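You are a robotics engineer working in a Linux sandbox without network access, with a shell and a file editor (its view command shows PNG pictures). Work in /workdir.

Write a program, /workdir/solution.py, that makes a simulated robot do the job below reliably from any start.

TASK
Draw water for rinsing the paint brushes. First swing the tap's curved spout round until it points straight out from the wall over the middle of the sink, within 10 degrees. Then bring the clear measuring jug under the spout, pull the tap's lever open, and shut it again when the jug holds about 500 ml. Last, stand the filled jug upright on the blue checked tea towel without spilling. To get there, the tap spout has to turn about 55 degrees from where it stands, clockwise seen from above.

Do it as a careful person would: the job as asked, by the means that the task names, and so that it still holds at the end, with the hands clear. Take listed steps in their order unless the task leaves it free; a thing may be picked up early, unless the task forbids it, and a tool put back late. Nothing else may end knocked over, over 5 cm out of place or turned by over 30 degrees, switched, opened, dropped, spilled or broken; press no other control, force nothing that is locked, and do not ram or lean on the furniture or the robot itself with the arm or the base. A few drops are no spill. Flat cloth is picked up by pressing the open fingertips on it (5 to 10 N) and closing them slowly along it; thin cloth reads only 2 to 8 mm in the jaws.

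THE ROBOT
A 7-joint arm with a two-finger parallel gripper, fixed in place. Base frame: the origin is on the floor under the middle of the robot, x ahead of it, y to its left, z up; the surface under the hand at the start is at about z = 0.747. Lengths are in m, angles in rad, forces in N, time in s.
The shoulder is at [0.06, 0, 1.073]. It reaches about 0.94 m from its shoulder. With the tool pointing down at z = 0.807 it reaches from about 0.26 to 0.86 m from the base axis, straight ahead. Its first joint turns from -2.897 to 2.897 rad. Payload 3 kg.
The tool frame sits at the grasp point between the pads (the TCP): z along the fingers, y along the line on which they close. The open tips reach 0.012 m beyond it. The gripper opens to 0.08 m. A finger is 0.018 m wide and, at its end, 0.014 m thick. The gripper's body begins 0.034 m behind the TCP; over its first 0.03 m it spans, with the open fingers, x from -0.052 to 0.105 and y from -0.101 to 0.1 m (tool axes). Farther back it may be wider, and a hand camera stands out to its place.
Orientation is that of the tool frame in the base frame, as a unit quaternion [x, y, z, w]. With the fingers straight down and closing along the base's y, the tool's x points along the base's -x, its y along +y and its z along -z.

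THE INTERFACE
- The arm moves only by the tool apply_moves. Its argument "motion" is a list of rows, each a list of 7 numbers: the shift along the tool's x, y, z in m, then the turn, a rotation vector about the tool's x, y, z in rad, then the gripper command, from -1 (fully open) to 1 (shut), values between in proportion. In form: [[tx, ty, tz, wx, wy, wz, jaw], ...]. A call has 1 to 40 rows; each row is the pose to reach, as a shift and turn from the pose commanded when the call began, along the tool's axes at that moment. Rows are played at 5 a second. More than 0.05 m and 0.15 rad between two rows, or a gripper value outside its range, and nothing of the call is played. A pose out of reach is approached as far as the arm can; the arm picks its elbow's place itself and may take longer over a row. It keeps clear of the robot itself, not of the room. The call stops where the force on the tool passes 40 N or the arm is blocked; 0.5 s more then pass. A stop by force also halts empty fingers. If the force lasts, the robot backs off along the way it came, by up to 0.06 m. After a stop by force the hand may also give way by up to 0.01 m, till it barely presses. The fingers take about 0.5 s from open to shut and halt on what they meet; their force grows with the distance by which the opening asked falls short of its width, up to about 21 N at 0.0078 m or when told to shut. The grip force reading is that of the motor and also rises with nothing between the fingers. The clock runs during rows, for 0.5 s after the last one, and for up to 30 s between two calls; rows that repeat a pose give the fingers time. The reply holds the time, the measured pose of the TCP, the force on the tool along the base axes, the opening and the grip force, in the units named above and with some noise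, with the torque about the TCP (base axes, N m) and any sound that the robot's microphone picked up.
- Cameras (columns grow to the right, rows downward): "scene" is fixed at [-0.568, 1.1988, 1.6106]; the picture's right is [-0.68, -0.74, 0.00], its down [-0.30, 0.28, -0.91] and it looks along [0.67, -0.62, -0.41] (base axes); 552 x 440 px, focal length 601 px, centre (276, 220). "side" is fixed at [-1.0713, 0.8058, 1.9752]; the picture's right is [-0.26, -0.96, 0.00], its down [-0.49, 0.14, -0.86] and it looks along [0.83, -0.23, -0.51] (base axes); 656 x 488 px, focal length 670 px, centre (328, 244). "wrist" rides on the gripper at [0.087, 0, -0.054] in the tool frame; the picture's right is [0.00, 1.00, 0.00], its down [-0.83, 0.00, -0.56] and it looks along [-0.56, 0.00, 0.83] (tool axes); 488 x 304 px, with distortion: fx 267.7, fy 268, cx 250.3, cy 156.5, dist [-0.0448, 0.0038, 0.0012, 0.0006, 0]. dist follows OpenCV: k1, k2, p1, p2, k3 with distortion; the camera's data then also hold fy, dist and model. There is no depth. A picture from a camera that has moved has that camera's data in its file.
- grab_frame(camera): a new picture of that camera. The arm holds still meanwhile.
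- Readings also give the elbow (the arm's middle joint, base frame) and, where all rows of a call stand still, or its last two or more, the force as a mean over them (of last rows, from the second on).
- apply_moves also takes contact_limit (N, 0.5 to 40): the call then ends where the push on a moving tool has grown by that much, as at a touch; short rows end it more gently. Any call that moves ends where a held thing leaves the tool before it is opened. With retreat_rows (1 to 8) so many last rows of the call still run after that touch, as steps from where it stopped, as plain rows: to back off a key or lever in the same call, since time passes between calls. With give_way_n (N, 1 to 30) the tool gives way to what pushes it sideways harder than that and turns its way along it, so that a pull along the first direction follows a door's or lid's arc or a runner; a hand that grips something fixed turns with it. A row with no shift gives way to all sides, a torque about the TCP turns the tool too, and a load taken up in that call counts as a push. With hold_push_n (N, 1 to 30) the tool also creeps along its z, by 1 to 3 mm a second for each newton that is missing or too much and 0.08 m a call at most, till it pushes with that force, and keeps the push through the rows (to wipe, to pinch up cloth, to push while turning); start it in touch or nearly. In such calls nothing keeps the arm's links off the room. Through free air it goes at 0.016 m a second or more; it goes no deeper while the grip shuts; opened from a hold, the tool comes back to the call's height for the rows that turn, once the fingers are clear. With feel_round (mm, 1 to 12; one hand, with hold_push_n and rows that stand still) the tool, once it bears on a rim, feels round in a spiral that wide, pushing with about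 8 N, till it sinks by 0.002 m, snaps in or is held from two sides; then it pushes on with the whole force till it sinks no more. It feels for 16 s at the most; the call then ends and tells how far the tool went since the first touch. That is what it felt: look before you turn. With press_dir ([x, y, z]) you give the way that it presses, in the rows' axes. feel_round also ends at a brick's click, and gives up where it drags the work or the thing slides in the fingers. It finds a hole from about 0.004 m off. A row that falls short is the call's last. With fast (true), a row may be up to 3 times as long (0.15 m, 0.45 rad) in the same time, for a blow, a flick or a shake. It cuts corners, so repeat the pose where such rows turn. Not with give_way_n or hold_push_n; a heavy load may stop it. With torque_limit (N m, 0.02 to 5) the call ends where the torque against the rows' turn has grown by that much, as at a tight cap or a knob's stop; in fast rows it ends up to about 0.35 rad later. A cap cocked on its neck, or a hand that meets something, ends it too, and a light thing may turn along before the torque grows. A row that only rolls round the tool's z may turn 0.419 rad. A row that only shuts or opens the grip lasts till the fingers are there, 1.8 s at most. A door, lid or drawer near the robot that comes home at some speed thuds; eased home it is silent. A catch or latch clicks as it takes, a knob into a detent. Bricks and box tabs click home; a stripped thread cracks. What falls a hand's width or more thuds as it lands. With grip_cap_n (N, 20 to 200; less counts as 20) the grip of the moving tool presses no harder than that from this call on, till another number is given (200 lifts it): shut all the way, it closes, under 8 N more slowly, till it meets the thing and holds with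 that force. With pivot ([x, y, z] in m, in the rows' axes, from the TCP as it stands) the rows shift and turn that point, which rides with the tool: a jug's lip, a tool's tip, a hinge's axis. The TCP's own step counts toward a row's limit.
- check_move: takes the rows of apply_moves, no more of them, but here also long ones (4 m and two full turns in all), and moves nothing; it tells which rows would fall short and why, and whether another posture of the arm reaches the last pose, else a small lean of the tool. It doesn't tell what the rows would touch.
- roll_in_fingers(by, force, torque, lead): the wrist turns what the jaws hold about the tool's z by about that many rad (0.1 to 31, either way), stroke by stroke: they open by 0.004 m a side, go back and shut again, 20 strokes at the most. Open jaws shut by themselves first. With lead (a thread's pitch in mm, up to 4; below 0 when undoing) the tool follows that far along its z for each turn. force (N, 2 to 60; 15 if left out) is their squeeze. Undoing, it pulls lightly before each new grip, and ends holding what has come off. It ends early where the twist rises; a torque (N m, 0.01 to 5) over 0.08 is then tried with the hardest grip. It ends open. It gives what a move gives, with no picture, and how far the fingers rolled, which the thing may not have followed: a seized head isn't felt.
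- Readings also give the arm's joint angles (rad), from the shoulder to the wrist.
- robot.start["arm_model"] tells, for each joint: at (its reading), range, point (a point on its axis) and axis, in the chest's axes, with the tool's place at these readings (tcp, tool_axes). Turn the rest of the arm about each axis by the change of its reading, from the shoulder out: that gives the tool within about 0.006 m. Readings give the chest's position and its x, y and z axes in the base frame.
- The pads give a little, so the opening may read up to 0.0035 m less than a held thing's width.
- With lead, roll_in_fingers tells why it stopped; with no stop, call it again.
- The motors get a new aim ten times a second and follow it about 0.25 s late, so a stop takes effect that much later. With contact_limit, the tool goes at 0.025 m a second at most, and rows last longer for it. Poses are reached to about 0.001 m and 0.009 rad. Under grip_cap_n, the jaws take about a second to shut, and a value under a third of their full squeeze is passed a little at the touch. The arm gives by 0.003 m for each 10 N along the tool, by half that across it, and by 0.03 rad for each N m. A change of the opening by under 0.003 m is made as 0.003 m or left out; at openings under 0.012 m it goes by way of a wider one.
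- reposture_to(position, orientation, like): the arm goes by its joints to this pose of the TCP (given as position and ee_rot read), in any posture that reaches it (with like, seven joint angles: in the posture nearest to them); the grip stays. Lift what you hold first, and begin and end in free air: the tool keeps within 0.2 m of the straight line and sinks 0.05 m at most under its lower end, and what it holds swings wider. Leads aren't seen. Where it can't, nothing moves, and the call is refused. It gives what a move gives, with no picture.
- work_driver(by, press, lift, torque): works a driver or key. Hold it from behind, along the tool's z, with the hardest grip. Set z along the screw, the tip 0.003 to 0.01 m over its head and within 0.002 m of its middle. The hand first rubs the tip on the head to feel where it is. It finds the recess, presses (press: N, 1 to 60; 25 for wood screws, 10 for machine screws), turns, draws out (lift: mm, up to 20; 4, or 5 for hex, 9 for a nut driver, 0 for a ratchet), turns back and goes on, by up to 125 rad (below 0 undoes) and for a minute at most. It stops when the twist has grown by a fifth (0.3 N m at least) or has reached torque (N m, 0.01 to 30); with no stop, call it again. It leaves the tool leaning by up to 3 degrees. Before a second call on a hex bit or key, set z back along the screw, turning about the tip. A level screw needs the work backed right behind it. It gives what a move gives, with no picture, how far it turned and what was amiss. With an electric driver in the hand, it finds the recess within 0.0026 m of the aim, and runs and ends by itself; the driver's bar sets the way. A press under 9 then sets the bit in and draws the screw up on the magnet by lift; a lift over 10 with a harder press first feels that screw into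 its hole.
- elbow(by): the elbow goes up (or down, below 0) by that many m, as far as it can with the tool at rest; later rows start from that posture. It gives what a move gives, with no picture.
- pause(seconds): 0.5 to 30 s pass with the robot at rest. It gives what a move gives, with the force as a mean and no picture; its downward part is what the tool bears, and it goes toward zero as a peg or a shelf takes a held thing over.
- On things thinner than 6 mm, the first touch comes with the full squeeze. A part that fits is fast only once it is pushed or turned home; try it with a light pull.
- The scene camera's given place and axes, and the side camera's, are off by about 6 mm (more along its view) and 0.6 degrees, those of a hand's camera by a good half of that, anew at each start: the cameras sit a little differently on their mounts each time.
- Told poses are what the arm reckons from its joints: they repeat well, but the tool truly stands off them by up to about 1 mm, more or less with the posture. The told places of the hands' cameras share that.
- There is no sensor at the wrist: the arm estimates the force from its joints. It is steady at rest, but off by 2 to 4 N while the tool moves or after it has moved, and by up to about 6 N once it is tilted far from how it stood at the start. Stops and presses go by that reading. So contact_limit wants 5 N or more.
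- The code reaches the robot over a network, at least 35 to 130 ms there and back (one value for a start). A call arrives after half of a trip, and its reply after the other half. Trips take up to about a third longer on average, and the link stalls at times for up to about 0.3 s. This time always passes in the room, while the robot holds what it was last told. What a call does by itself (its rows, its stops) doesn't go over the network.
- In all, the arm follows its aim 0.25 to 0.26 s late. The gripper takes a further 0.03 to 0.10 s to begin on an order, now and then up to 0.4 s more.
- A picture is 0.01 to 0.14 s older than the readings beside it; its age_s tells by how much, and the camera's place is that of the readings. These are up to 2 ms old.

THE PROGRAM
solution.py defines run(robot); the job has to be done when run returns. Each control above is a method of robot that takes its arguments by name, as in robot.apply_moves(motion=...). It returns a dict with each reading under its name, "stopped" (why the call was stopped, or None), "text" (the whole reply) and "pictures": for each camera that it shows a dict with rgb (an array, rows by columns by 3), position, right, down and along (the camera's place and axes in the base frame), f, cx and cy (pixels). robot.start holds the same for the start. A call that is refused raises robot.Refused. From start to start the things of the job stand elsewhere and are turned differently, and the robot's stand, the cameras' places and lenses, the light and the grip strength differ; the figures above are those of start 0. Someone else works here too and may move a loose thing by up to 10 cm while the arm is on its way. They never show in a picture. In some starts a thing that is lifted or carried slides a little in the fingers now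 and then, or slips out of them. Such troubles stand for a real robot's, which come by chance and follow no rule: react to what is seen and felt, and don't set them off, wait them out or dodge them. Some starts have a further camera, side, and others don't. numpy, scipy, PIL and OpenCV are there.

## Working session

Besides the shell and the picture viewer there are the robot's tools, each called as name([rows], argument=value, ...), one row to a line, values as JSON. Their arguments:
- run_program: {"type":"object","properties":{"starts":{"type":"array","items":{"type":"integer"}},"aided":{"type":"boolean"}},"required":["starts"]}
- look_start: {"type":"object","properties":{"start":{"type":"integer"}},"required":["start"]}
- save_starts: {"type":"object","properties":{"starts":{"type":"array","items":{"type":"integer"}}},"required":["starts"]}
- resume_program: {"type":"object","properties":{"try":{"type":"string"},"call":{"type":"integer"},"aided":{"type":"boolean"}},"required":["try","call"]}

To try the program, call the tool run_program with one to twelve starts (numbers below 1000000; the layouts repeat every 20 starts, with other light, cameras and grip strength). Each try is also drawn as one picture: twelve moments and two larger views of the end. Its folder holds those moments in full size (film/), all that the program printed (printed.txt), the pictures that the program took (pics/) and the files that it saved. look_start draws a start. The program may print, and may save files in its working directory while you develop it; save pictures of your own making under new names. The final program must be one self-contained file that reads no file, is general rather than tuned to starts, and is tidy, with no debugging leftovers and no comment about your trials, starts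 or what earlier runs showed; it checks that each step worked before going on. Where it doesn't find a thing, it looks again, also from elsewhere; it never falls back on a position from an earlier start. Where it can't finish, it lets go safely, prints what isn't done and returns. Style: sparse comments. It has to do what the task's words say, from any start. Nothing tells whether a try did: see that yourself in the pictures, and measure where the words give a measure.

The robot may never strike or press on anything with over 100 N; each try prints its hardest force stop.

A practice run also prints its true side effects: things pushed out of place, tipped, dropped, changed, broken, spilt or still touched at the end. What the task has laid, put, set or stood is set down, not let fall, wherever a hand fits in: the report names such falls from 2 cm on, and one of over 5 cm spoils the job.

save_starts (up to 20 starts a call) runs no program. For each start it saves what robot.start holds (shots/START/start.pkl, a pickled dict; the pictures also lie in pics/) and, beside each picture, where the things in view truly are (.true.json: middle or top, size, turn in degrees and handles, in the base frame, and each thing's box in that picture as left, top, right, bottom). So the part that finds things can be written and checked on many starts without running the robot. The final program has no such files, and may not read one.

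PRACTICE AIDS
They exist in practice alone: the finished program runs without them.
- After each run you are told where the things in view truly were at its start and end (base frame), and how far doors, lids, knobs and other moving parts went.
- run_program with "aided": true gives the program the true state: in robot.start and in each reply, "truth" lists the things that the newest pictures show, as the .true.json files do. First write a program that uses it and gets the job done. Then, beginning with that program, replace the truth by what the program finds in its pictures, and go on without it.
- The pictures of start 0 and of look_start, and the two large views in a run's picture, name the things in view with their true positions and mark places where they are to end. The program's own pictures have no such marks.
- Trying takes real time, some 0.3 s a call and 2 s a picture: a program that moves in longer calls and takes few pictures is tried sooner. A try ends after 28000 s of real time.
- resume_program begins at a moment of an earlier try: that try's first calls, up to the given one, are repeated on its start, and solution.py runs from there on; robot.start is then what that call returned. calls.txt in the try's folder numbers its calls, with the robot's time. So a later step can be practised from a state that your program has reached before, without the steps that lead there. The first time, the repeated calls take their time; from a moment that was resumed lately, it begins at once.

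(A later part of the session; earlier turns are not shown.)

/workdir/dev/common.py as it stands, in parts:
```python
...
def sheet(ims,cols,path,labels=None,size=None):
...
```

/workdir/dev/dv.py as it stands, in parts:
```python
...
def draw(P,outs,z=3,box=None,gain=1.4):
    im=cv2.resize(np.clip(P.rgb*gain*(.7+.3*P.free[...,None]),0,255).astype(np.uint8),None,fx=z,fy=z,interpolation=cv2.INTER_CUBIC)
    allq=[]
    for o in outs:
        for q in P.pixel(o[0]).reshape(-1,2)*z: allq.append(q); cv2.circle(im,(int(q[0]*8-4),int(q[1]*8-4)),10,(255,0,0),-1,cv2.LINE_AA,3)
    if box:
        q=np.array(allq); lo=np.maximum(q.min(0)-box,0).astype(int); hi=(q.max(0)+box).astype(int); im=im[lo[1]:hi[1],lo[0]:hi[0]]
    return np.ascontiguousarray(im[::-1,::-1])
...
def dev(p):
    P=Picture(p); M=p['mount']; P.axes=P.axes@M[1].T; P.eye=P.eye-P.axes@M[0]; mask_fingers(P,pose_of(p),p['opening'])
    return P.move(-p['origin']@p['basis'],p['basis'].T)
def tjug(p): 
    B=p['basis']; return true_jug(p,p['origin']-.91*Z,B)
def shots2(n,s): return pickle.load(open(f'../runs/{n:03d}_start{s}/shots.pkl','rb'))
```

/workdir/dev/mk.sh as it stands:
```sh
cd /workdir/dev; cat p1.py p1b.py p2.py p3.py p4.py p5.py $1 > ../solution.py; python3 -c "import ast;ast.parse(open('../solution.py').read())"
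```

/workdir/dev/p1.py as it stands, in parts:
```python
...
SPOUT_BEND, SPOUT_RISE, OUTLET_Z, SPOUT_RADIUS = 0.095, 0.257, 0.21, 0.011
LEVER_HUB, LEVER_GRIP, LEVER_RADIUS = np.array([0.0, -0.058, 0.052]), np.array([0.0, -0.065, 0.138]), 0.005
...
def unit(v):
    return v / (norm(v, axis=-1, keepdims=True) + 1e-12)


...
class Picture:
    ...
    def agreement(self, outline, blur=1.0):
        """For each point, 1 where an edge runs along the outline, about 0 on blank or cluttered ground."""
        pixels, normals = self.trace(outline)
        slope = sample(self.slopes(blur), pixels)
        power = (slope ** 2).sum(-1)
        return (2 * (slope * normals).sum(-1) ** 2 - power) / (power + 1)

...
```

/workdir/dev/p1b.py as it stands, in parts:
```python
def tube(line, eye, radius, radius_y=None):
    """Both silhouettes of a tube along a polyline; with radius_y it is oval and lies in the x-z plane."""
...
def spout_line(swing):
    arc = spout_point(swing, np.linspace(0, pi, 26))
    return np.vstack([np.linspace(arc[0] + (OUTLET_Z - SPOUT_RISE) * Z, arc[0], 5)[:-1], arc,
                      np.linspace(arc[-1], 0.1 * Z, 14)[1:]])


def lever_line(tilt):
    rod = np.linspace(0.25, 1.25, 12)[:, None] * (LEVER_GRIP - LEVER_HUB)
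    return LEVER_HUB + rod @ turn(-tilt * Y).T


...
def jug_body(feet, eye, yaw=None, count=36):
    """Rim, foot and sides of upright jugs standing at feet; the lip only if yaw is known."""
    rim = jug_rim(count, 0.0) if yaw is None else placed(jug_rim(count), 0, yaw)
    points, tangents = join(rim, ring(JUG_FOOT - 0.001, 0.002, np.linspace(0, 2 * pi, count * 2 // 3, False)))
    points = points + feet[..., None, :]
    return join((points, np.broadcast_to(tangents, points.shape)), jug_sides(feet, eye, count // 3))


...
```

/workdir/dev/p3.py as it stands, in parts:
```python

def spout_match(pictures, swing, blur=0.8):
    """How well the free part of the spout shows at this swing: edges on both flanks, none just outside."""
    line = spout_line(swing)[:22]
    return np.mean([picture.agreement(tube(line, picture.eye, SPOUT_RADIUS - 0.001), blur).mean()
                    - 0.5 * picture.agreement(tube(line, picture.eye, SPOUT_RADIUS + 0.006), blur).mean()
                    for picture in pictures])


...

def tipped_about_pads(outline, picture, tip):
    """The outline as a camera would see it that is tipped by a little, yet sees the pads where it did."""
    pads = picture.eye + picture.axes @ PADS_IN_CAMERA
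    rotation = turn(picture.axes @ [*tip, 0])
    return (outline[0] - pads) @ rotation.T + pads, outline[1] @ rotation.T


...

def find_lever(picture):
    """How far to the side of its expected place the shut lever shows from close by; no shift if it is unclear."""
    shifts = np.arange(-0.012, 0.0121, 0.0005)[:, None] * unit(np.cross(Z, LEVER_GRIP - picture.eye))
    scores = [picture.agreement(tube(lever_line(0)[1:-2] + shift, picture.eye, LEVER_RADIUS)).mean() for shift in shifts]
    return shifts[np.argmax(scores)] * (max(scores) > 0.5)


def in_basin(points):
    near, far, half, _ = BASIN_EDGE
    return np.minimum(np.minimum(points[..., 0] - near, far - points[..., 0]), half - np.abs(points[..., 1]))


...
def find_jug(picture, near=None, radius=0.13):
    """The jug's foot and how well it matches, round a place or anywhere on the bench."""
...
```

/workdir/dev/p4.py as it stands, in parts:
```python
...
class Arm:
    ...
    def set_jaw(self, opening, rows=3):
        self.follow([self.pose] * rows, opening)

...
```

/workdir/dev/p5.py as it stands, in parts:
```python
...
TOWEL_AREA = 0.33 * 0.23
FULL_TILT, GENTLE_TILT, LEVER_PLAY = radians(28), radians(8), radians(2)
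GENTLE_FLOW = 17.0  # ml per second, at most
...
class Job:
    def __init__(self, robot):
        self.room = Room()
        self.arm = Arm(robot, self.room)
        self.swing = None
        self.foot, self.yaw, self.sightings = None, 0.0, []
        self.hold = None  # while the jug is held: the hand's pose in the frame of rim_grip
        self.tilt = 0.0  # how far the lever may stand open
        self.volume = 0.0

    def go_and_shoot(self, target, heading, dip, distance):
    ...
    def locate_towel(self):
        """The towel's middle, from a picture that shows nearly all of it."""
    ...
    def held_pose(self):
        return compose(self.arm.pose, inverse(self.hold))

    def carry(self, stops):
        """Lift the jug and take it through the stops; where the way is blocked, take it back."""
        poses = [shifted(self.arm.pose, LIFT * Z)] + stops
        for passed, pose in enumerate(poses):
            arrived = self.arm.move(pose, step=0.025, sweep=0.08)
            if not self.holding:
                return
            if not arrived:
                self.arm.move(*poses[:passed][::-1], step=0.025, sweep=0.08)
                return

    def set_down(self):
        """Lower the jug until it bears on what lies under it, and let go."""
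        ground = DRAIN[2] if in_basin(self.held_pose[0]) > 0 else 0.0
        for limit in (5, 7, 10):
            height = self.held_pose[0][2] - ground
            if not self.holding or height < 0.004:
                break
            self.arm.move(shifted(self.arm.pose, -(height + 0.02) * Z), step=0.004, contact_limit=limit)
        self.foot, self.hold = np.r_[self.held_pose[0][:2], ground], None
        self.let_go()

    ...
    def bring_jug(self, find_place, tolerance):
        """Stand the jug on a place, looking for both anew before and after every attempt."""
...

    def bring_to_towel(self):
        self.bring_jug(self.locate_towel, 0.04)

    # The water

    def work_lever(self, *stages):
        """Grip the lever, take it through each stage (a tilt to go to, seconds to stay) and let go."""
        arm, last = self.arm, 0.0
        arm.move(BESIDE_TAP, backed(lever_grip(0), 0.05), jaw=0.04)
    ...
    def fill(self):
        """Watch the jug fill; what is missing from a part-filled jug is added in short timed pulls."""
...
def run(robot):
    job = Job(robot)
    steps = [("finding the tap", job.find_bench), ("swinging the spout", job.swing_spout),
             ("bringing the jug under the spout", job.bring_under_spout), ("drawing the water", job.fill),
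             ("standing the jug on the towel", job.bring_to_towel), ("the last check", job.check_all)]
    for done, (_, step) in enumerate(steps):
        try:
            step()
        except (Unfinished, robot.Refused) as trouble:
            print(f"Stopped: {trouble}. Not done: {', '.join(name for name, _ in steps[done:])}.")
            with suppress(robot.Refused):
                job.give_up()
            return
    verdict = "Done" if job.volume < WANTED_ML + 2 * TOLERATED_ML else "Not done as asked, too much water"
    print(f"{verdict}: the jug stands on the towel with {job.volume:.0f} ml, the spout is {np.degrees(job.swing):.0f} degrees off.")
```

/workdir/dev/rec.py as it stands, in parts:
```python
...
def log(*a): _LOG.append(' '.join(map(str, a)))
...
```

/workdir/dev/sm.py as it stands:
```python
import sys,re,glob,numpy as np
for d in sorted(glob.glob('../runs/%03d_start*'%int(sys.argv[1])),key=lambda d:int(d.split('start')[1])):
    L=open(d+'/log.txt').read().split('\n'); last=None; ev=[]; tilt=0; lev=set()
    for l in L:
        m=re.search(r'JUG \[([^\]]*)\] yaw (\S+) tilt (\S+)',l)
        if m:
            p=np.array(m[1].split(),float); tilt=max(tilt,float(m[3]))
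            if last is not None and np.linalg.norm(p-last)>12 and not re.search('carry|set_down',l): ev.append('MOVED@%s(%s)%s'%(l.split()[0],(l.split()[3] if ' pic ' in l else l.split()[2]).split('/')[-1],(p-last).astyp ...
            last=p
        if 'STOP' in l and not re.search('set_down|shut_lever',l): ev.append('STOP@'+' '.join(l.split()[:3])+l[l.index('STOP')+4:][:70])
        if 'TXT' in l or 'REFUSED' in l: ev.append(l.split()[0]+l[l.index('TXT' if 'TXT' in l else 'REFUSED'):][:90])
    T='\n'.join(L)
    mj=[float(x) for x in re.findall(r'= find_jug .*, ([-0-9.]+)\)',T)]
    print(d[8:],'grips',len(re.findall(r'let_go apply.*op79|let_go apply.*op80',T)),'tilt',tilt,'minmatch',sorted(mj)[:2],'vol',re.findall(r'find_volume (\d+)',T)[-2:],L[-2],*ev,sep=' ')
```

```bash
cd /workdir/dev; python3 - <<'EOF'
s=open('p3.py').read()
a=s.index('def spout_match'); b=s.index('def tipped_about_pads')
s=s[:a]+'''def tube_match(picture, line, radius, margin):
    """How well a tube shows along a line: edges on both flanks, none just outside."""
    flanks, outside = (picture.agreement(tube(line, picture.eye, r), 0.8).mean() for r in (radius, radius + margin))
    return flanks - 0.5 * outside


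def find_swing(pictures):
    """The spout's angle from straight out, counter-clockwise, or None."""
    swings = radians(np.arange(-100, 100, 0.5))
    scores = [np.mean([tube_match(picture, spout_line(swing)[:22], SPOUT_RADIUS - 0.001, 0.007) for picture in pictures])
              for swing in swings]
    return swings[np.argmax(scores)] if max(scores) > 0.15 else None


'''+s[b:]
a=s.index('def find_lever'); b=s.index('def in_basin')
s=s[:a]+'''def find_lever(picture):
    """How far aside of its measured place the shut lever shows from close by; no shift if that is unclear."""
    shifts = np.arange(-0.012, 0.0121, 0.0005)[:, None] * unit(np.cross(Z, LEVER_GRIP - picture.eye))
    scores = [tube_match(picture, lever_line(0)[1:] + shift, LEVER_RADIUS, 0.003) for shift in shifts]
    return shifts[np.argmax(scores)] * (max(scores) > 0.45)


'''+s[b:]
open('p3.py','w').write(s)
EOF
cat > t34.py <<'EOF'
from dv import *
for s in (29,31,16,30):
    for p in shots2(17,s):
        if p['where'].endswith('work_lever'):
            P=dev(p); sh=find_lever(P); print(s,sh*1e3,tube_match(P,lever_line(0)[1:]+sh,LEVER_RADIUS,.003))
        if 'see_spout' in p['where']: print('   swing',np.degrees(find_swing([dev(p)])))
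EOF
python3 t34.py; grep -n "carry\|set_down\|let_go\|take_jug" ../runs/017_start16/log.txt | cut -c1-210
```

```text
   swing 1.0
   swing 1.0
29 [-5.3684  6.5902  0.    ] 0.6949271306919181
   swing 2.0
   swing 0.0
   swing 0.0
31 [-3.3202  3.7385  0.    ] 0.8261120705148294
   swing 1.5000000000000002
   swing -0.5
   swing -0.5
   swing 0.0
16 [-1.0056  1.113   0.    ] 0.6668702443108938
   swing 0.5
   swing 0.0
   swing 0.0
30 [-0.6661  0.7459  0.    ] 0.5815151624251357
   swing 0.5
42:#23 36.8 take_jug repos p[-165  407  183] F[1 2 0] op80.1 q0.0
43:#24   pic 9 bring_under_spout/bring_jug/take_jug JUG [-109  418    0] yaw 60 tilt 0 spout 0.3 towel [-350  548]
47:#25 38.5 take_jug apply p[-163  407  170] F[0 1 1] op50.1 q0.1
48:#26 41.2 take_jug apply p[-163  407  115] F[1 1 0] op50.1 q0.1
49:#27 44.0 take_jug apply p[-162  407  116] F[0 1 2] op4.2 q0.1
50:#28 45.2 carry apply p[-162  407  159] F[ 0  0 -2] op4.2 q0.1 JUG [-109  417   42] yaw 61 tilt 1 spout 0.3 towel [-350  548]
51:#29 46.4 carry apply p[-186  407  162] F[ 0  0 -1] op4.2 q0.1 JUG [-132  417   46] yaw 61 tilt 0 spout 0.3 towel [-350  548]
52:#30 49.2 carry apply p[-314  250  163] F[ 0  0 -2] op4.2 q0.0 JUG [-260  246   40] yaw 49 tilt 3 spout 0.3 lever -0.0 towel [-350  548]
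53:#31 51.5 carry apply p[-309   89  163] F[ 0  1 -1] op4.2 q-0.1 JUG [-255   86   40] yaw 49 tilt 3 spout 0.3 lever -0.0 towel [-350  548]
54:#32 53.7 carry apply p[-279   30   18] F[-1  1 -1] op4.2 q-0.3 JUG [-225   24 -111] yaw 49 tilt 6 spout 0.3 lever -0.0 towel [-350  548]
55:#33 54.9 carry apply p[-254    0   -7] F[ 0  1 -1] op4.2 q-0.2 JUG [-200   -5 -135] yaw 49 tilt 6 spout 0.3 lever -0.0 towel [-350  548]
56:#34 58.5 set_down apply p[-254    0  -49] F[0 0 0] op4.2 q-0.2 STOP stopped in row 15: the force on the tool changed by as much as was asked; the commanded po JUG [-200   -5 -177] yaw 49 tilt 6 spout 0.3 lev
57:#35 60.1 let_go apply p[-254    0  -49] F[0 1 0] op44.8 q-0.2 JUG [-199  -14 -170] yaw 47 tilt 0 spout 0.3 lever -0.0 towel [-350  548]
58:#36 61.4 let_go apply p[-255    1    5] F[0 0 0] op44.8 q-0.2 JUG [-199  -14 -170] yaw 47 tilt 0 spout 0.3 lever -0.0 towel [-350  548]
59:#37 62.4 let_go apply p[-255    1    5] F[0 0 0] op79.8 q-0.2 JUG [-199  -14 -170] yaw 47 tilt 0 spout 0.3 lever -0.0 towel [-350  548]
79:#47 78.9 take_jug repos p[-298  -71   13] F[0 0 0] op79.8 q0.1
80:#48   pic 14 fill/bring_under_spout/bring_jug/take_jug JUG [-243  -73 -170] yaw 47 tilt 0 spout 0.3 lever -0.0 towel [-350  548]
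84:#49 80.7 take_jug apply p[-298  -71    2] F[0 0 0] op49.8 q0.1
85:#50 83.4 take_jug apply p[-298  -71  -52] F[0 1 2] op49.8 q0.1
86:#51 85.4 take_jug apply p[-298  -71  -52] F[0 0 4] op4.2 q0.1
87:#52 86.6 carry apply p[-299  -70   -7] F[ 2  1 -2] op4.2 q0.1 JUG [-245  -74 -136] yaw 48 tilt 3 spout 0.3 lever -0.0 towel [-350  548]
88:#53 88.1 carry apply p[-254    0   -7] F[ 1  1 -1] op4.2 q0.1 JUG [-200   -5 -138] yaw 48 tilt 4 spout 0.3 lever -0.0 towel [-350  548]
89:#54 91.4 set_down apply p[-254    0  -44] F[-1  0  0] op4.2 q0.1 STOP stopped in row 14: the force on the tool changed by as much as was asked; the commanded po JUG [-200   -5 -175] yaw 48 tilt 4 spout 0.3 l
90:#55 92.7 set_down apply p[-254    0  -45] F[ 0 -1  1] op4.2 q0.1 STOP stopped in row 4: the force on the tool changed by as much as was asked; the commanded pos JUG [-199   -4 -174] yaw 48 tilt 3 spout 0.3 l
91:#56 94.2 set_down apply p[-254    0  -46] F[0 0 2] op4.2 q0.1 STOP stopped in row 4: the force on the tool changed by as much as was asked; the commanded pos JUG [-199   -2 -173] yaw 48 tilt 3 spout 0.3 leve
92:#57 95.8 let_go apply p[-254    0  -46] F[ 0 -1  1] op44.2 q0.1 JUG [-198   -6 -170] yaw 47 tilt 0 spout 0.3 lever -0.0 towel [-350  548]
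93:#58 97.1 let_go apply p[-254    0    9] F[0 1 0] op44.2 q0.1 JUG [-198   -6 -170] yaw 47 tilt 0 spout 0.3 lever -0.0 towel [-350  548]
94:#59 98.1 let_go apply p[-254    0    9] F[0 1 0] op80.1 q0.1 JUG [-198   -6 -170] yaw 47 tilt 0 spout 0.3 lever -0.0 towel [-350  548]
200:#118 177.3 take_jug repos p[-253   -5   12] F[0 1 0] op80.1 q0.0
201:#119   pic 35 bring_to_towel/bring_jug/take_jug JUG [-198   -6 -170] yaw 47 tilt 0 spout 0.3 lever -0.0 towel [-350  548]
205:#120 178.5 take_jug apply p[-253   -6    2] F[1 0 0] op50.1 q0.0
206:#121 181.3 take_jug apply p[-253   -6  -52] F[1 0 0] op50.1 q0.1
207:#122 183.2 take_jug apply p[-253   -6  -52] F[0 0 0] op4.5 q0.1
208:#123 184.8 carry apply p[-253   -5   -7] F[ 1  1 -7] op4.5 q0.1 JUG [-200   -6 -128] yaw 47 tilt 1 spout 0.3 lever -0.0 towel [-350  548]
209:#124 186.0 carry apply p[-279   30   18] F[ 1  0 -7] op4.5 q0.1 JUG [-227   31 -102] yaw 48 tilt 1 spout 0.3 lever -0.0 towel [-350  548]
210:#125 188.2 carry apply p[-309   90  162] F[-1  1 -7] op4.5 q0.2 JUG [-256   90   39] yaw 48 tilt 1 spout 0.3 lever -0.0 towel [-350  548]
211:#126 190.5 carry apply p[-314  251  163] F[ 0  0 -8] op4.5 q0.3 JUG [-261  251   40] yaw 48 tilt 1 spout 0.3 towel [-350  548]
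212:#127 193.9 carry apply p[-388  517  166] F[ 0  1 -7] op4.5 q0.6 JUG [-347  553   43] yaw 90 tilt 1 spout 0.3 towel [-350  548]
213:#128 197.5 set_down apply p[-387  516  124] F[-2  0 -4] op4.5 q0.5 STOP stopped in row 15: the force on the tool changed by as much as was asked; the commanded po JUG [-346  554    3] yaw 90 tilt 0 spout 0.
214:#129 198.8 set_down apply p[-387  516  124] F[ 0  0 -3] op4.5 q0.5 STOP stopped in row 4: the force on the tool changed by as much as was asked; the commanded pos JUG [-346  554    3] yaw 90 tilt 0 spout 0.
215:#130 200.2 set_down apply p[-387  516  124] F[ 0 -1 -3] op4.5 q0.5 STOP stopped in row 4: the force on the tool changed by as much as was asked; the commanded pos JUG [-346  554    3] yaw 90 tilt 0 spout 0.
216:#131 201.8 let_go apply p[-388  516  123] F[ 0  0 -1] op44.5 q0.5 JUG [-346  554    3] yaw 90 tilt 0 spout 0.3 towel [-350  548]
217:#132 203.1 let_go apply p[-387  517  178] F[0 1 0] op44.5 q0.5 JUG [-346  554    3] yaw 90 tilt 0 spout 0.3 towel [-350  548]
218:#133 204.1 let_go apply p[-387  517  178] F[0 1 0] op80.1 q0.5 JUG [-346  554    3] yaw 90 tilt 0 spout 0.3 towel [-350  548]
```

```bash
cd /workdir/dev; python3 - <<'EOF'
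s=open('p5.py').read()
s=s.replace("radians(28), radians(8), radians(2)","radians(28), radians(7), radians(2)")
s=s.replace("        self.volume = 0.0\n","        self.volume = None\n")
s=s.replace('''        self.foot, self.hold = np.r_[self.held_pose[0][:2], ground], None
''','''        if not self.holding:
            self.volume = None
        self.foot, self.hold = np.r_[self.held_pose[0][:2], ground], None
''')
s=s.replace('''    def bring_to_towel(self):
        self.bring_jug(self.locate_towel, 0.04)
''','''    def bring_to_towel(self):
        def find_place():
            if self.volume is None:  # a jug that slipped out may have lost water
                self.fill()
            return self.locate_towel()

        self.bring_jug(find_place, 0.04)
''')
s=s.replace("{np.degrees(job.swing):.0f}","{abs(np.degrees(job.swing)):.0f}")
open('p5.py','w').write(s)
EOF
cat > inj3.py <<'EOF'

# fault injection
_J3 = Job
class Job(_J3):
    def __init__(s, robot):
        super().__init__(robot); s.used = 0
        T = robot.start['truth']; T = T['things'] if isinstance(T, dict) else T
        yaw = round([t for t in T if t['name'] == 'measuring jug'][0]['yaw'])
        s.mode = {105: 'A', -8: 'A', 121: 'B', -92: 'B', -38: 'C', 126: 'D', -159: 'E', 177: 'F'}[yaw]; log('MODE', s.mode)
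    def plan_move(s, goal, leans, leeway):
        if s.mode == 'A' and s.volume and s.used < 2:
            s.used += 1; return None
        if s.mode == 'B' and s.volume and s.used < 2:
            s.used += 1
            return None if s.used == 1 else super().plan_move(goal + [0.03, -0.05, 0], [28, 35], leeway)
        return super().plan_move(goal, leans, leeway)
    def watch_level(s):
        if s.mode == 'E' and not s.used:
            s.used = 1; return 0.0
        return super().watch_level()
    def carry(s, stops):
        n = {'C': 0 if s.volume else None, 'D': 1, 'F': 4 if s.volume else None}.get(s.mode)
        if n is not None and not s.used:
            s.used = 1; super().carry(stops[:n]); s.arm.set_jaw(0.016, 3); s.arm.set_jaw(0, 3); log('DROP', s.holding)
            if not s.holding: return
        super().carry(stops)
EOF
sh mk.sh "rec.py inj3.py"
```

```text
(no output)
```

run_program(starts=[29,31,33,35,38,39,30,32], aided=true)

```text
start 29: the program ran to its end; ended at 218 s after 149 calls; force stops 0; side effects: none; picture: runs/018_start29/film.png
truly, at the start (base frame, m): tap spout middle [0.733, -0.214, 1.182], turned to 55.0 degrees (shut 0.0, open 60.0); measuring jug middle [0.642, 0.223, 0.982], turned 105.0 degrees; tea towel middle [0.428, 0.398, 0.913], its own corners [[0.595, 0.284, 0.911], [0.593, 0.289, 0.913], [0.586, 0.288, 0.914], [0.582, 0.288, 0.916]], 26% lying open
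truly, at the end (base frame, m): tap spout middle [0.7, -0.149, 1.182], turned to -0.6 degrees (shut 0.0, open 60.0); measuring jug middle [0.426, 0.413, 0.986], turned 133.0 degrees; tea towel middle [0.428, 0.398, 0.913], its own corners [[0.595, 0.284, 0.911], [0.593, 0.289, 0.913], [0.586, 0.288, 0.914], [0.581, 0.288, 0.916]], 26% lying open; spray bottle trigger middle [0.708, 0.434, 1.135], turned to -0.0 degrees (shut 0.0, open 20.0); spray bottle middle [0.708, 0.47, 1.045], turned 90.0 degrees
truly, parts that move: tap spout turns from 0 (shut) to 60 (open) degrees: 55 at the start, -0.6 to 56 on the way, -0.6 at the end; tap lever turns from 0 (shut) to 40 (open) degrees: -0 at the start, -0 to 27.8 on the way, -0 at the end; spray bottle trigger turns from 0 (shut) to 20 (open) degrees: -0 at the start, -0 to -0 on the way, -0 at the end
Done: the jug stands on the towel with 498 ml, the spout is 0 degrees off.

start 31: the program ran to its end; ended at 230 s after 153 calls; force stops 0; side effects: none; picture: runs/018_start31/film.png
truly, at the start (base frame, m): tap spout middle [0.67, 0.509, 1.182], turned to 55.0 degrees (shut 0.0, open 60.0); measuring jug middle [0.282, 0.812, 0.982], turned -8.0 degrees; tea towel middle [0.021, 0.726, 0.913], its own corners [[0.22, 0.763, 0.911], [0.215, 0.765, 0.913], [0.211, 0.76, 0.914], [0.208, 0.756, 0.916]], 26% lying open
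truly, at the end (base frame, m): tap spout middle [0.602, 0.53, 1.182], turned to 0.5 degrees (shut 0.0, open 60.0); measuring jug middle [0.038, 0.737, 0.986], turned 14.0 degrees; tea towel middle [0.021, 0.726, 0.913], its own corners [[0.22, 0.763, 0.911], [0.215, 0.765, 0.913], [0.211, 0.76, 0.914], [0.208, 0.756, 0.916]], 26% lying open; spray bottle trigger middle [0.194, 0.948, 1.135], turned to -0.0 degrees (shut 0.0, open 20.0); spray bottle middle [0.168, 0.974, 1.045], turned 135.0 degrees
truly, parts that move: tap spout turns from 0 (shut) to 60 (open) degrees: 55 at the start, 0.5 to 55 on the way, 0.5 at the end; tap lever turns from 0 (shut) to 40 (open) degrees: -0 at the start, -0 to 27.5 on the way, -0 at the end; spray bottle trigger turns from 0 (shut) to 20 (open) degrees: -0 at the start, -0 to -0 on the way, -0 at the end
Done: the jug stands on the towel with 500 ml, the spout is 0 degrees off.

start 33: the program ran to its end; ended at 231 s after 150 calls; force stops 1, the hardest at 40 N; side effects: none; picture: runs/018_start33/film.png
truly, at the start (base frame, m): tap spout middle [0.67, 0.438, 1.182], turned to 55.0 degrees (shut 0.0, open 60.0); measuring jug middle [0.363, 0.752, 0.982], turned 121.0 degrees; tea towel middle [0.021, 0.655, 0.913], its own corners [[0.22, 0.692, 0.911], [0.215, 0.694, 0.913], [0.211, 0.689, 0.914], [0.208, 0.686, 0.916]], 26% lying open
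truly, at the end (base frame, m): tap spout middle [0.602, 0.459, 1.182], turned to 0.4 degrees (shut 0.0, open 60.0); measuring jug middle [0.008, 0.669, 0.986], turned 139.0 degrees; tea towel middle [0.021, 0.655, 0.913], its own corners [[0.22, 0.692, 0.911], [0.215, 0.694, 0.913], [0.211, 0.689, 0.914], [0.208, 0.686, 0.916]], 26% lying open; spray bottle trigger middle [0.194, 0.878, 1.135], turned to -0.0 degrees (shut 0.0, open 20.0); spray bottle middle [0.168, 0.904, 1.045], turned 135.0 degrees
truly, parts that move: tap spout turns from 0 (shut) to 60 (open) degrees: 55 at the start, 0.4 to 55 on the way, 0.4 at the end; tap lever turns from 0 (shut) to 40 (open) degrees: -0 at the start, -0 to 28 on the way, -0 at the end; spray bottle trigger turns from 0 (shut) to 20 (open) degrees: -0 at the start, -0 to -0 on the way, -0 at the end
Done: the jug stands on the towel with 494 ml, the spout is 0 degrees off.

start 35: the program ran to its end; ended at 216 s after 152 calls; force stops 0; side effects: none; picture: runs/018_start35/film.png
truly, at the start (base frame, m): tap spout middle [0.634, 0.473, 1.182], turned to 55.0 degrees (shut 0.0, open 60.0); measuring jug middle [0.287, 0.733, 0.982], turned -92.0 degrees; tea towel middle [-0.014, 0.69, 0.913], its own corners [[0.184, 0.728, 0.911], [0.18, 0.73, 0.913], [0.176, 0.724, 0.914], [0.172, 0.721, 0.916]], 26% lying open
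truly, at the end (base frame, m): tap spout middle [0.566, 0.495, 1.182], turned to 0.4 degrees (shut 0.0, open 60.0); measuring jug middle [-0.001, 0.691, 0.986], turned -16.0 degrees; tea towel middle [-0.014, 0.69, 0.913], its own corners [[0.184, 0.728, 0.911], [0.18, 0.73, 0.913], [0.176, 0.724, 0.914], [0.172, 0.721, 0.916]], 26% lying open; spray bottle trigger middle [0.159, 0.913, 1.135], turned to -0.0 degrees (shut 0.0, open 20.0); spray bottle middle [0.133, 0.939, 1.045], turned 135.0 degrees
truly, parts that move: tap spout turns from 0 (shut) to 60 (open) degrees: 55 at the start, 0.4 to 55.4 on the way, 0.4 at the end; tap lever turns from 0 (shut) to 40 (open) degrees: -0 at the start, -0 to 27.6 on the way, -0 at the end; spray bottle trigger turns from 0 (shut) to 20 (open) degrees: -0 at the start, -0 to -0 on the way, -0 at the end
Done: the jug stands on the towel with 507 ml, the spout is 0 degrees off.

start 38: the program ran to its end; ended at 210 s after 146 calls; force stops 0; side effects: none; picture: runs/018_start38/film.png
truly, at the start (base frame, m): tap spout middle [0.67, 0.438, 1.182], turned to 55.0 degrees (shut 0.0, open 60.0); measuring jug middle [0.258, 0.74, 0.982], turned -38.0 degrees; tea towel middle [0.021, 0.655, 0.913], its own corners [[0.22, 0.692, 0.911], [0.215, 0.694, 0.913], [0.211, 0.689, 0.914], [0.208, 0.686, 0.916]], 26% lying open
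truly, at the end (base frame, m): tap spout middle [0.601, 0.46, 1.182], turned to -0.2 degrees (shut 0.0, open 60.0); measuring jug middle [0.032, 0.659, 0.986], turned -10.0 degrees; tea towel middle [0.021, 0.655, 0.913], its own corners [[0.22, 0.692, 0.911], [0.215, 0.694, 0.913], [0.211, 0.689, 0.914], [0.208, 0.686, 0.916]], 26% lying open; spray bottle trigger middle [0.194, 0.878, 1.135], turned to -0.0 degrees (shut 0.0, open 20.0); spray bottle middle [0.168, 0.904, 1.045], turned 135.0 degrees
truly, parts that move: tap spout turns from 0 (shut) to 60 (open) degrees: 55 at the start, -0.2 to 55 on the way, -0.2 at the end; tap lever turns from 0 (shut) to 40 (open) degrees: -0 at the start, -0 to 27.9 on the way, -0 at the end; spray bottle trigger turns from 0 (shut) to 20 (open) degrees: -0 at the start, -0 to -0 on the way, -0 at the end
Done: the jug stands on the towel with 492 ml, the spout is 0 degrees off.

start 39: the program ran to its end; ended at 209 s after 144 calls; force stops 0; side effects: none; picture: runs/018_start39/film.png
truly, at the start (base frame, m): tap spout middle [0.67, 0.438, 1.182], turned to 55.0 degrees (shut 0.0, open 60.0); measuring jug middle [0.372, 0.743, 0.982], turned 126.0 degrees; tea towel middle [0.021, 0.655, 0.913], its own corners [[0.22, 0.692, 0.911], [0.215, 0.694, 0.913], [0.211, 0.689, 0.914], [0.208, 0.686, 0.916]], 26% lying open; spray bottle trigger middle [0.194, 0.878, 1.135], turned to -0.0 degrees (shut 0.0, open 20.0)
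truly, at the end (base frame, m): tap spout middle [0.601, 0.46, 1.182], turned to 0.2 degrees (shut 0.0, open 60.0); measuring jug middle [0.008, 0.669, 0.986], turned 150.0 degrees; tea towel middle [0.021, 0.655, 0.913], its own corners [[0.22, 0.692, 0.911], [0.215, 0.694, 0.913], [0.211, 0.689, 0.914], [0.208, 0.686, 0.916]], 26% lying open; spray bottle trigger middle [0.194, 0.878, 1.135], turned to -0.0 degrees (shut 0.0, open 20.0); spray bottle middle [0.168, 0.904, 1.045], turned 135.0 degrees
truly, parts that move: tap spout turns from 0 (shut) to 60 (open) degrees: 55 at the start, 0.2 to 55 on the way, 0.2 at the end; spray bottle trigger turns from 0 (shut) to 20 (open) degrees: -0 at the start, -0 to -0 on the way, -0 at the end; tap lever turns from 0 (shut) to 40 (open) degrees: -0 at the start, -0 to 27.1 on the way, -0 at the end
Done: the jug stands on the towel with 505 ml, the spout is 0 degrees off.

start 30: the program ran to its end; ended at 119 s after 72 calls; force stops 0; side effects: none; picture: runs/018_start30/film.png
truly, at the start (base frame, m): tap spout middle [0.634, 0.473, 1.182], turned to 55.0 degrees (shut 0.0, open 60.0); measuring jug middle [0.329, 0.808, 0.982], turned -159.0 degrees; tea towel middle [-0.014, 0.69, 0.913], its own corners [[0.184, 0.728, 0.911], [0.18, 0.73, 0.913], [0.176, 0.724, 0.914], [0.172, 0.721, 0.916]], 26% lying open
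truly, at the end (base frame, m): tap spout middle [0.566, 0.495, 1.182], turned to -0.2 degrees (shut 0.0, open 60.0); measuring jug middle [0.215, 0.669, 0.982], turned 178.0 degrees; tea towel middle [-0.014, 0.69, 0.913], its own corners [[0.184, 0.728, 0.911], [0.18, 0.73, 0.913], [0.176, 0.724, 0.914], [0.172, 0.721, 0.916]], 26% lying open; spray bottle trigger middle [0.159, 0.913, 1.135], turned to -0.0 degrees (shut 0.0, open 20.0); plug middle [0.482, 0.68, 0.926], turned -45.0 degrees; spray bottle middle [0.133, 0.939, 1.045], turned 135.0 degrees
truly, parts that move: tap spout turns from 0 (shut) to 60 (open) degrees: 55 at the start, -0.2 to 55 on the way, -0.2 at the end; tap lever turns from 0 (shut) to 40 (open) degrees: -0 at the start, -0 to -0 on the way, -0 at the end; spray bottle trigger turns from 0 (shut) to 20 (open) degrees: -0 at the start, -0 to -0 on the way, -0 at the end
Stopped: the jug could not be brought to its place. Not done: bringing the jug under the spout, drawing the water, standing the jug on the towel, the last check.

start 32: the program ran to its end; ended at 267 s after 175 calls; force stops 0; side effects: none; picture: runs/018_start32/film.png
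truly, at the start (base frame, m): tap spout middle [0.833, -0.164, 1.182], turned to 55.0 degrees (shut 0.0, open 60.0); measuring jug middle [0.726, 0.325, 0.982], turned 177.0 degrees; tea towel middle [0.528, 0.448, 0.913], its own corners [[0.694, 0.335, 0.911], [0.693, 0.339, 0.913], [0.686, 0.338, 0.914], [0.682, 0.338, 0.916]], 26% lying open
truly, at the end (base frame, m): tap spout middle [0.8, -0.1, 1.182], turned to 0.4 degrees (shut 0.0, open 60.0); measuring jug middle [0.514, 0.453, 0.986], turned -175.0 degrees; tea towel middle [0.528, 0.448, 0.913], its own corners [[0.693, 0.334, 0.911], [0.691, 0.34, 0.913], [0.686, 0.338, 0.914], [0.681, 0.338, 0.916]], 26% lying open; spray bottle trigger middle [0.808, 0.483, 1.135], turned to -0.0 degrees (shut 0.0, open 20.0); spray bottle middle [0.808, 0.52, 1.045], turned 90.0 degrees
truly, parts that move: tap spout turns from 0 (shut) to 60 (open) degrees: 55 at the start, 0.4 to 55 on the way, 0.4 at the end; tap lever turns from 0 (shut) to 40 (open) degrees: -0 at the start, -0 to 28 on the way, -0 at the end; spray bottle trigger turns from 0 (shut) to 20 (open) degrees: -0 at the start, -0 to -0 on the way, -0 at the end
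Done: the jug stands on the towel with 492 ml, the spout is 0 degrees off.
```

```bash
cd /workdir/dev; python3 sm.py 18; sed -n '22,200p' ../runs/018_start30/log.txt | sed 's/ spout.*//; s/bring_under_spout\///; s/\/view\/go_and_shoot//' | cut -c1-170 | head -90
```

```text
018_start29 grips 2 tilt 1.0 minmatch [0.35, 0.35] vol ['498', '498'] FRAME ERR [0.1 2.3 2.3] 0.12
018_start30 grips 1 tilt 4.0 minmatch [0.26, 0.26] vol [] FRAME ERR [0.1 2.6 1.2] -0.13
018_start31 grips 2 tilt 1.0 minmatch [0.27, 0.29] vol ['502', '500'] FRAME ERR [-2.2  1.5  0.6] -0.31
018_start32 grips 4 tilt 1.0 minmatch [0.0, 0.28] vol ['492', '492'] FRAME ERR [-1.5  0.5  0.9] -0.11
018_start33 grips 3 tilt 1.0 minmatch [0.3, 0.31] vol ['492', '494'] FRAME ERR [-0.6 -0.1  1. ] 0.02 MOVED@#24(take_jug)[-8 81  0] STOP@#112 167.9 carry stopped in row 3: the force on the tool passed its limit at 40 N (the
018_start35 grips 3 tilt 1.0 minmatch [0.32, 0.39] vol ['507', '507'] FRAME ERR [ 0.2 -0.2  1.3] -0.07
018_start38 grips 3 tilt 1.0 minmatch [0.38, 0.38] vol ['492', '492'] FRAME ERR [0.7 2.8 1.3] -0.16
018_start39 grips 3 tilt 2.0 minmatch [0.35, 0.35] vol ['490', '505'] FRAME ERR [0.3 0.2 1.3] -0.07 MOVED@#24(take_jug)[20 82  0]
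#16   pic 5 swing_spout/see_spout JUG [ -8 382   0] yaw 156 tilt 0
      = find_swing 0.0
#17 28.1 go_and_shoot repos p[-344  254  365] F[-1  0  0] op80.2 q0.0
#18   pic 6 bring_jug/locate_jug/survey JUG [ -8 382   0] yaw 156 tilt 0
      = find_jug (array([ -9., 386.,   0.]), 0.54)
      = find_bottle None
#19 30.7 go_and_shoot repos p[-367  398  410] F[ 1  0 -1] op80.2 q0.0
#20   pic 7 bring_jug/locate_jug/survey JUG [ -8 382   0] yaw 156 tilt 0
      = find_jug (array([ -5., 382.,  -3.]), 0.54)
      = find_bottle None
      = find_jug (array([-10., 385.,   0.]), 0.54)
      = find_handle 156
      = fit_jug [ -9.  385.4  -0.6]
      = find_jug (array([ -8., 382.,   0.]), 0.53)
      = find_handle 156
      = fit_jug [ -7.4 382.7  -1. ]
#21 34.0 go_and_shoot repos p[-113  332  245] F[0 0 0] op80.2 q0.0
#22   pic 8 bring_jug/locate_jug/view_of JUG [ -8 382   0] yaw 156 tilt 0
      = find_jug (array([ -6.4, 385.7,  -3. ]), 0.47)
      = find_handle 156
      = fit_jug [ -6.  385.4  -3. ]
#23 37.1 take_jug repos p[-39 338 189] F[-2  0 -2] op80.2 q-0.1
#24   pic 9 bring_jug/take_jug JUG [ -8 382   0] yaw 156 tilt 0
      = find_jug (array([-12. , 381.4,   0. ]), 0.26)
      = find_handle 156
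      = fit_jug [-12.  381.3   0. ]
#25 38.8 take_jug apply p[-45 334 182] F[-1 -1  0] op50.2 q0.0
#26 41.6 take_jug apply p[-45 334 127] F[-2  0  0] op50.2 q0.0
#27 43.6 take_jug apply p[-45 334 127] F[-1  0  1] op3.0 q0.0
#28 44.9 carry apply p[-45 335 171] F[-1  2 -2] op3.0 q0.0 JUG [-10 381  44] yaw 157 tilt 0
#29 48.5 carry apply p[-249  339  171] F[-1  0 -4] op2.7 q-0.0 JUG [-197  364   31] yaw 133 tilt 4
#30 51.8 set_down apply p[-248  339  135] F[ 0  0 -2] op2.7 q-0.0 STOP stopped in row 13: the force on the tool changed by as much as was asked; the commanded po JUG [-19
#31 53.1 set_down apply p[-248  339  135] F[ 0 -1  0] op2.7 q-0.0 STOP stopped in row 4: the force on the tool changed by as much as was asked; the commanded pos JUG [-19
#32 54.6 set_down apply p[-248  339  134] F[ 0 -1  0] op2.7 q-0.0 STOP stopped in row 4: the force on the tool changed by as much as was asked; the commanded pos JUG [-19
#33 56.2 let_go apply p[-249  340  133] F[-1 -1 -1] op44.5 q-0.0 JUG [-191  358    0] yaw 133 tilt 0
#34 57.6 let_go apply p[-248  339  189] F[-1  1 -2] op44.5 q0.0 JUG [-191  358    0] yaw 133 tilt 0
#35 58.6 let_go apply p[-248  340  189] F[-1  0 -2] op79.4 q0.0 JUG [-191  358    0] yaw 133 tilt 0
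#36 61.8 go_and_shoot repos p[-270  326  263] F[ 0  0 -1] op79.4 q0.1
#37   pic 10 bring_jug/locate_jug/view_of JUG [-191  358    0] yaw 133 tilt 0
      = find_jug (array([-190.9,  360.1,    0. ]), 0.46)
      = find_handle 128
      = fit_jug [-190.6  361.    -0.9]
#38 65.0 take_jug repos p[-239  332  182] F[-1 -1 -1] op79.4 q0.1
#39   pic 11 bring_jug/take_jug JUG [-191  358    0] yaw 133 tilt 0
      = find_jug (array([-181.6,  258. ,    3. ]), 0.28)
#40 68.1 go_and_shoot repos p[-263  318  263] F[ 1 -1 -2] op79.4 q0.0
#41   pic 12 bring_jug/locate_jug/view_of JUG [-191  358    0] yaw 133 tilt 0
      = find_jug (array([-188.6,  363. ,   -3. ]), 0.42)
      = find_handle 128
      = fit_jug [-189.2  362.9   -2.7]
#42 71.5 take_jug repos p[-238  333  180] F[-1 -1 -1] op79.4 q0.1
#43   pic 13 bring_jug/take_jug JUG [-191  358    0] yaw 133 tilt 0
      = find_jug (array([-182.2,  258.9,   -3. ]), 0.28)
#44 74.6 go_and_shoot repos p[-261  319  261] F[1 1 0] op79.4 q0.0
#45   pic 14 bring_jug/locate_jug/view_of JUG [-191  358    0] yaw 133 tilt 0
      = find_jug (array([-190.2,  362.9,   -3. ]), 0.42)
      = find_handle 128
      = fit_jug [-190.3  362.9   -2.8]
#46 77.9 take_jug repos p[-239  334  180] F[ 1  0 -1] op79.4 q0.1
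#47   pic 15 bring_jug/take_jug JUG [-191  358    0] yaw 133 tilt 0
      = find_jug (array([-180.3,  259.9,    0. ]), 0.27)
#48 81.0 go_and_shoot repos p[-263  320  260] F[ 0  0 -2] op79.4 q0.0
#49   pic 16 bring_jug/locate_jug/view_of JUG [-191  358    0] yaw 133 tilt 0
      = find_jug (array([-190.3,  362.9,   -3. ]), 0.45)
      = find_handle 130
      = fit_jug [-190.1  362.8   -3.1]
#50 84.4 take_jug repos p[-239  333  180] F[0 0 0] op79.4 q0.1
#51   pic 17 bring_jug/take_jug JUG [-191  358    0] yaw 133 tilt 0
      = find_jug (array([-183.1,  260.8,   -3. ]), 0.27)
#52 87.5 go_and_shoot repos p[-262  319  260] F[0 1 0] op79.4 q-0.0
#53   pic 18 bring_jug/locate_jug/view_of JUG [-191  358    0] yaw 133 tilt 0
      = find_jug (array([-190.1,  363.8,   -3. ]), 0.42)
      = find_handle 130
      = fit_jug [-189.7  363.5   -3.8]
#54 91.0 take_jug repos p[-238  334  179] F[ 0  0 -2] op79.4 q0.1
#55   pic 19 bring_jug/take_jug JUG [-191  358    0] yaw 133 tilt 0
      = find_jug (array([-177.7,  260.5,    3. ]), 0.27)
#56 94.1 go_and_shoot repos p[-262  320  259] F[0 0 0] op79.4 q0.0
#57   pic 20 bring_jug/locate_jug/view_of JUG [-191  358    0] yaw 133 tilt 0
      = find_jug (array([-189.7,  362.5,   -3. ]), 0.41)
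      = find_handle 130
      = fit_jug [-189.8  362.8   -2.7]
#58 97.5 take_jug repos p[-238  333  180] F[-1  0 -1] op79.4 q0.1
#59   pic 21 bring_jug/take_jug JUG [-191  358    0] yaw 133 tilt 0
      = find_jug (array([-196.8,  259.8,   -3. ]), 0.28)
#60 100.7 go_and_shoot repos p[-262  319  261] F[ 1  1 -2] op79.4 q0.0
#61   pic 22 bring_jug/locate_jug/view_of JUG [-191  358    0] yaw 133 tilt 0
      = find_jug (array([-190.8,  362.8,   -3. ]), 0.45)
      = find_handle 130
      = fit_jug [-190.2  363.1   -3.5]
```

```bash
cd /workdir/dev; grep -n "MODE" ../runs/018_start33/log.txt; awk '/bring_to_towel/{f=1} f' ../runs/018_start33/log.txt | grep -v "find_towel" | sed 's/ spout.*//; s/bring_to_towel\///; s/\/view\/go_and_shoot//; s/the force on the tool//' | cut -c1-200 | head -60
```

```text
1:MODE B
#102   pic 32 bring_jug/locate_towel JUG [-200   -2 -170] yaw 41 tilt 0
#103 152.4 go_and_shoot repos p[-415  255  414] F[3 0 0] op79.9 q0.0
#104 154.7 go_and_shoot repos p[-312   12   75] F[ 1  3 -2] op79.9 q-0.0
#105   pic 33 bring_jug/locate_jug/view_of JUG [-200   -2 -170] yaw 41 tilt 0
      = find_jug (array([-194.1,   -1.6, -170. ]), 0.49)
      = find_handle 44
      = fit_jug [-195.7   -0.9 -169.9]
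#106 156.6 take_jug repos p[-383   14  125] F[2 1 0] op79.9 q-0.0
#107 160.6 take_jug repos p[-253   -1   27] F[3 1 0] op79.9 q-0.0
#108   pic 34 bring_jug/take_jug JUG [-200   -2 -170] yaw 41 tilt 0
      = find_jug (array([-197.7,   -1.9, -170. ]), 0.3)
      = find_handle 42
      = fit_jug [-197.8   -1.7 -170.1]
#109 162.0 take_jug apply p[-256   -2   17] F[ 3  1 -1] op49.9 q-0.0
#110 164.8 take_jug apply p[-256   -2  -38] F[0 2 0] op49.9 q0.0
#111 166.7 take_jug apply p[-256   -2  -38] F[1 0 0] op4.3 q0.0
#112 167.9 carry apply p[-255   -1   -4] F[ 1  1 -1] op11.5 q0.0 STOP stopped in row 3:  passed its limit at 40 N (the readings are from af JUG [-202    0 -170] yaw 45 tilt 0
#113 169.9 set_down apply p[-255   -1  -11] F[1 1 2] op0.0 q0.0 STOP stopped in row 5:  changed by as much as was asked; the commanded pos JUG [-202    0 -170] yaw 45 tilt 0
#114 171.4 let_go apply p[-255   -2   44] F[ 1  1 -1] op0.0 q-0.0 JUG [-202    0 -170] yaw 45 tilt 0
#115 172.6 let_go apply p[-255   -1   44] F[ 1  1 -1] op79.9 q-0.0 JUG [-202    0 -170] yaw 45 tilt 0
#116 174.2 settled_volume repos p[-272  -75   22] F[2 0 1] op79.9 q-0.1
#117 175.8 settled_volume pause p[-272  -75   22] F[2 0 1] op79.9 q-0.1
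#118   pic 35 bring_jug/fill/settled_volume JUG [-202    0 -170] yaw 45 tilt 0
      = find_jug (array([-198.1,    3.9, -170. ]), 0.44)
      = find_handle 44
      = fit_jug [-198.3    4.2 -170.4]
      = find_volume 492
#119 181.8 settled_volume pause p[-272  -75   22] F[2 0 1] op79.9 q-0.1
#120   pic 36 bring_jug/fill/settled_volume JUG [-202    0 -170] yaw 45 tilt 0
      = find_jug (array([-198.3,    4.2, -170. ]), 0.45)
      = find_handle 44
      = fit_jug [-198.2    4.1 -170.3]
      = find_volume 494
#121 184.0 go_and_shoot repos p[-412  -75  142] F[ 2  1 -1] op79.9 q-0.0
#122 186.4 go_and_shoot repos p[-345  256  364] F[ 1 -1 -1] op79.9 q0.0
#123   pic 37 bring_jug/locate_towel JUG [-202    0 -170] yaw 45 tilt 0
#124 187.6 go_and_shoot repos p[-414  255  414] F[ 2 -1  0] op79.9 q0.0
#125 189.9 go_and_shoot repos p[-315   15   75] F[ 1  0 -1] op79.9 q-0.0
#126   pic 38 bring_jug/locate_jug/view_of JUG [-202    0 -170] yaw 45 tilt 0
      = find_jug (array([-205.2,    1.1, -167. ]), 0.48)
      = find_handle 44
      = fit_jug [-202.2    1.4 -168.8]
#127 193.5 take_jug repos p[-260    1   14] F[2 0 0] op79.9 q-0.0
#128   pic 39 bring_jug/take_jug JUG [-202    0 -170] yaw 45 tilt 0
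      = find_jug (array([-200.2,    1.4, -170. ]), 0.56)
      = find_handle 44
      = fit_jug [-200.     1.2 -170.3]
#129 195.0 take_jug apply p[-257    1    2] F[ 3  0 -1] op49.9 q-0.0
#130 197.9 take_jug apply p[-257    1  -53] F[ 0  1 -1] op49.9 q-0.0
#131 199.9 take_jug apply p[-257    1  -53] F[1 0 0] op4.3 q-0.0
#132 201.2 carry apply p[-257    1   -8] F[ 2  2 -9] op4.6 q-0.0 JUG [-205    1 -129] yaw 46 tilt 1
#133 202.4 carry apply p[-279   30   18] F[ 3  0 -6] op4.6 q0.0 JUG [-226   29 -103] yaw 46 tilt 1
#134 204.6 carry apply p[-309   90  163] F[ 0  1 -7] op4.6 q0.1 JUG [-257   89   42] yaw 46 tilt 1
#135 207.0 carry apply p[-314  250  163] F[ 2  0 -7] op4.6 q0.3 JUG [-262  250   42] yaw 46 tilt 1
#136 210.4 carry apply p[-384  511  167] F[ 1  1 -8] op4.6 q0.6 JUG [-348  551   48] yaw 94 tilt 1
#137 214.2 set_down apply p[-383  511  122] F[ 2  0 -6] op4.6 q0.5 STOP stopped in row 16:  changed by as much as was asked; the commanded po JUG [-347  550    3] yaw 94 tilt 0
#138 215.8 let_go apply p[-383  511  122] F[ 1  0 -2] op44.4 q0.5 JUG [-348  550    3] yaw 94 tilt 0
#139 217.2 let_go apply p[-383  511  177] F[ 0  2 -1] op44.4 q0.6 JUG [-348  550    3] yaw 94 tilt 0
#140 218.3 let_go apply p[-384  512  177] F[ 0  2 -1] op79.9 q0.6 JUG [-348  550    3] yaw 94 tilt 0
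#141 220.6 go_and_shoot repos p[-344  255  364] F[2 0 0] op79.9 q0.1
```

```bash
cd /workdir/dev; sed -n '108,116p' ../runs/018_start33/calls.txt | cut -c1-300; cat > ../solution.py <<'EOF'
import numpy as np
from scipy.spatial.transform import Rotation
def run(robot):
    r = robot.start
    print(r['position'], r['opening'], r['contact_force'])
    for k in range(4):
        R = Rotation.from_quat(r['ee_rot']).as_matrix(); up = R.T @ [0, 0, 1]
        r = robot.apply_moves(motion=[[*(up * h), 0, 0, 0, 1] for h in (0.004, 0.008, 0.012)])
        print(r['position'], r['opening'], r['contact_force'], r['stopped'])
    robot.grab_frame(camera='scene')
EOF
cat > t35.py <<'EOF'
from dv import *
S=shots2(18,30); ims=[]
for i in (9,10,11):
    P=dev(S[i]); f,y=tjug(S[i]); print(i,f*1e3,find_jug(P,f,0.006),find_jug(P,f))
    ims.append(draw(P,[jug_body(f,P.eye,y)],z=1.5 if 0 else 2,gain=1.2)[:, 100:876])
sheet(ims,2,'/tmp/a.png')
EOF
python3 t35.py
```

```text
108 160.8 s grab_frame
109 162.0 s apply_moves
110 164.8 s apply_moves
111 166.7 s apply_moves
112 167.9 s apply_moves
113 169.9 s apply_moves
114 171.4 s apply_moves
115 172.6 s apply_moves
116 174.2 s reposture_to
9 [ -7.3059 379.2155  -1.205 ] (array([-0.0123,  0.3812,  0.    ]), np.float64(0.26460993224212004)) (array([-0.0093,  0.3792, -0.003 ]), np.float64(0.2761207147193138))
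10 [-190.31    356.2848   -1.205 ] (array([-0.1913,  0.3603,  0.    ]), np.float64(0.454838403994607)) (array([-0.1913,  0.3603,  0.    ]), np.float64(0.4548384039946128))
11 [-190.31    356.2848   -1.205 ] (array([-0.1933,  0.3633, -0.003 ]), np.float64(0.2515881802658947)) (array([-0.1813,  0.2583,  0.003 ]), np.float64(0.2806549970953597))
```

resume_program(try="018_start33", call=111, aided=true)

```text
start 33: the program ran to its end; ended at 172 s after 5 calls; force stops 0; side effects: jug is still touched; picture: runs/019_start33/film.png
truly, at the start (base frame, m): tap spout middle [0.67, 0.438, 1.182], turned to 55.0 degrees (shut 0.0, open 60.0); measuring jug middle [0.363, 0.752, 0.982], turned 121.0 degrees; tea towel middle [0.021, 0.655, 0.913], its own corners [[0.22, 0.692, 0.911], [0.215, 0.694, 0.913], [0.211, 0.689, 0.914], [0.208, 0.686, 0.916]], 26% lying open
truly, at the end (base frame, m): tap spout middle [0.602, 0.459, 1.182], turned to 0.4 degrees (shut 0.0, open 60.0); measuring jug middle [0.503, 0.382, 0.832], turned 89.0 degrees; tea towel middle [0.021, 0.655, 0.913], its own corners [[0.22, 0.692, 0.911], [0.215, 0.694, 0.913], [0.211, 0.689, 0.914], [0.208, 0.686, 0.916]], 26% lying open; tap lever middle [0.698, 0.473, 0.982], turned to -0.0 degrees (shut 0.0, open 40.0); plug middle [0.518, 0.645, 0.926], turned -45.0 degrees
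truly, parts that move: tap spout turns from 0 (shut) to 60 (open) degrees: 55 at the start, 0.4 to 55 on the way, 0.4 at the end; tap lever turns from 0 (shut) to 40 (open) degrees: -0 at the start, -0 to 28 on the way, -0 at the end; spray bottle trigger turns from 0 (shut) to 20 (open) degrees: -0 at the start, -0 to -0 on the way, -0 at the end
[0.476, 0.3322, 0.8731] 0.0043 [0.3, 1.0, 0.1]
[0.476, 0.3322, 0.8849] 0.0048 [0.2, 1.7, -6.8] None
[0.4755, 0.332, 0.8964] 0.0038 [-1.1, 2.2, -4.0] None
[0.4758, 0.3324, 0.9088] 0.0046 [0.5, 1.8, -7.7] None
[0.4756, 0.3317, 0.9205] 0.0046 [-0.4, 2.0, -7.4] None
```

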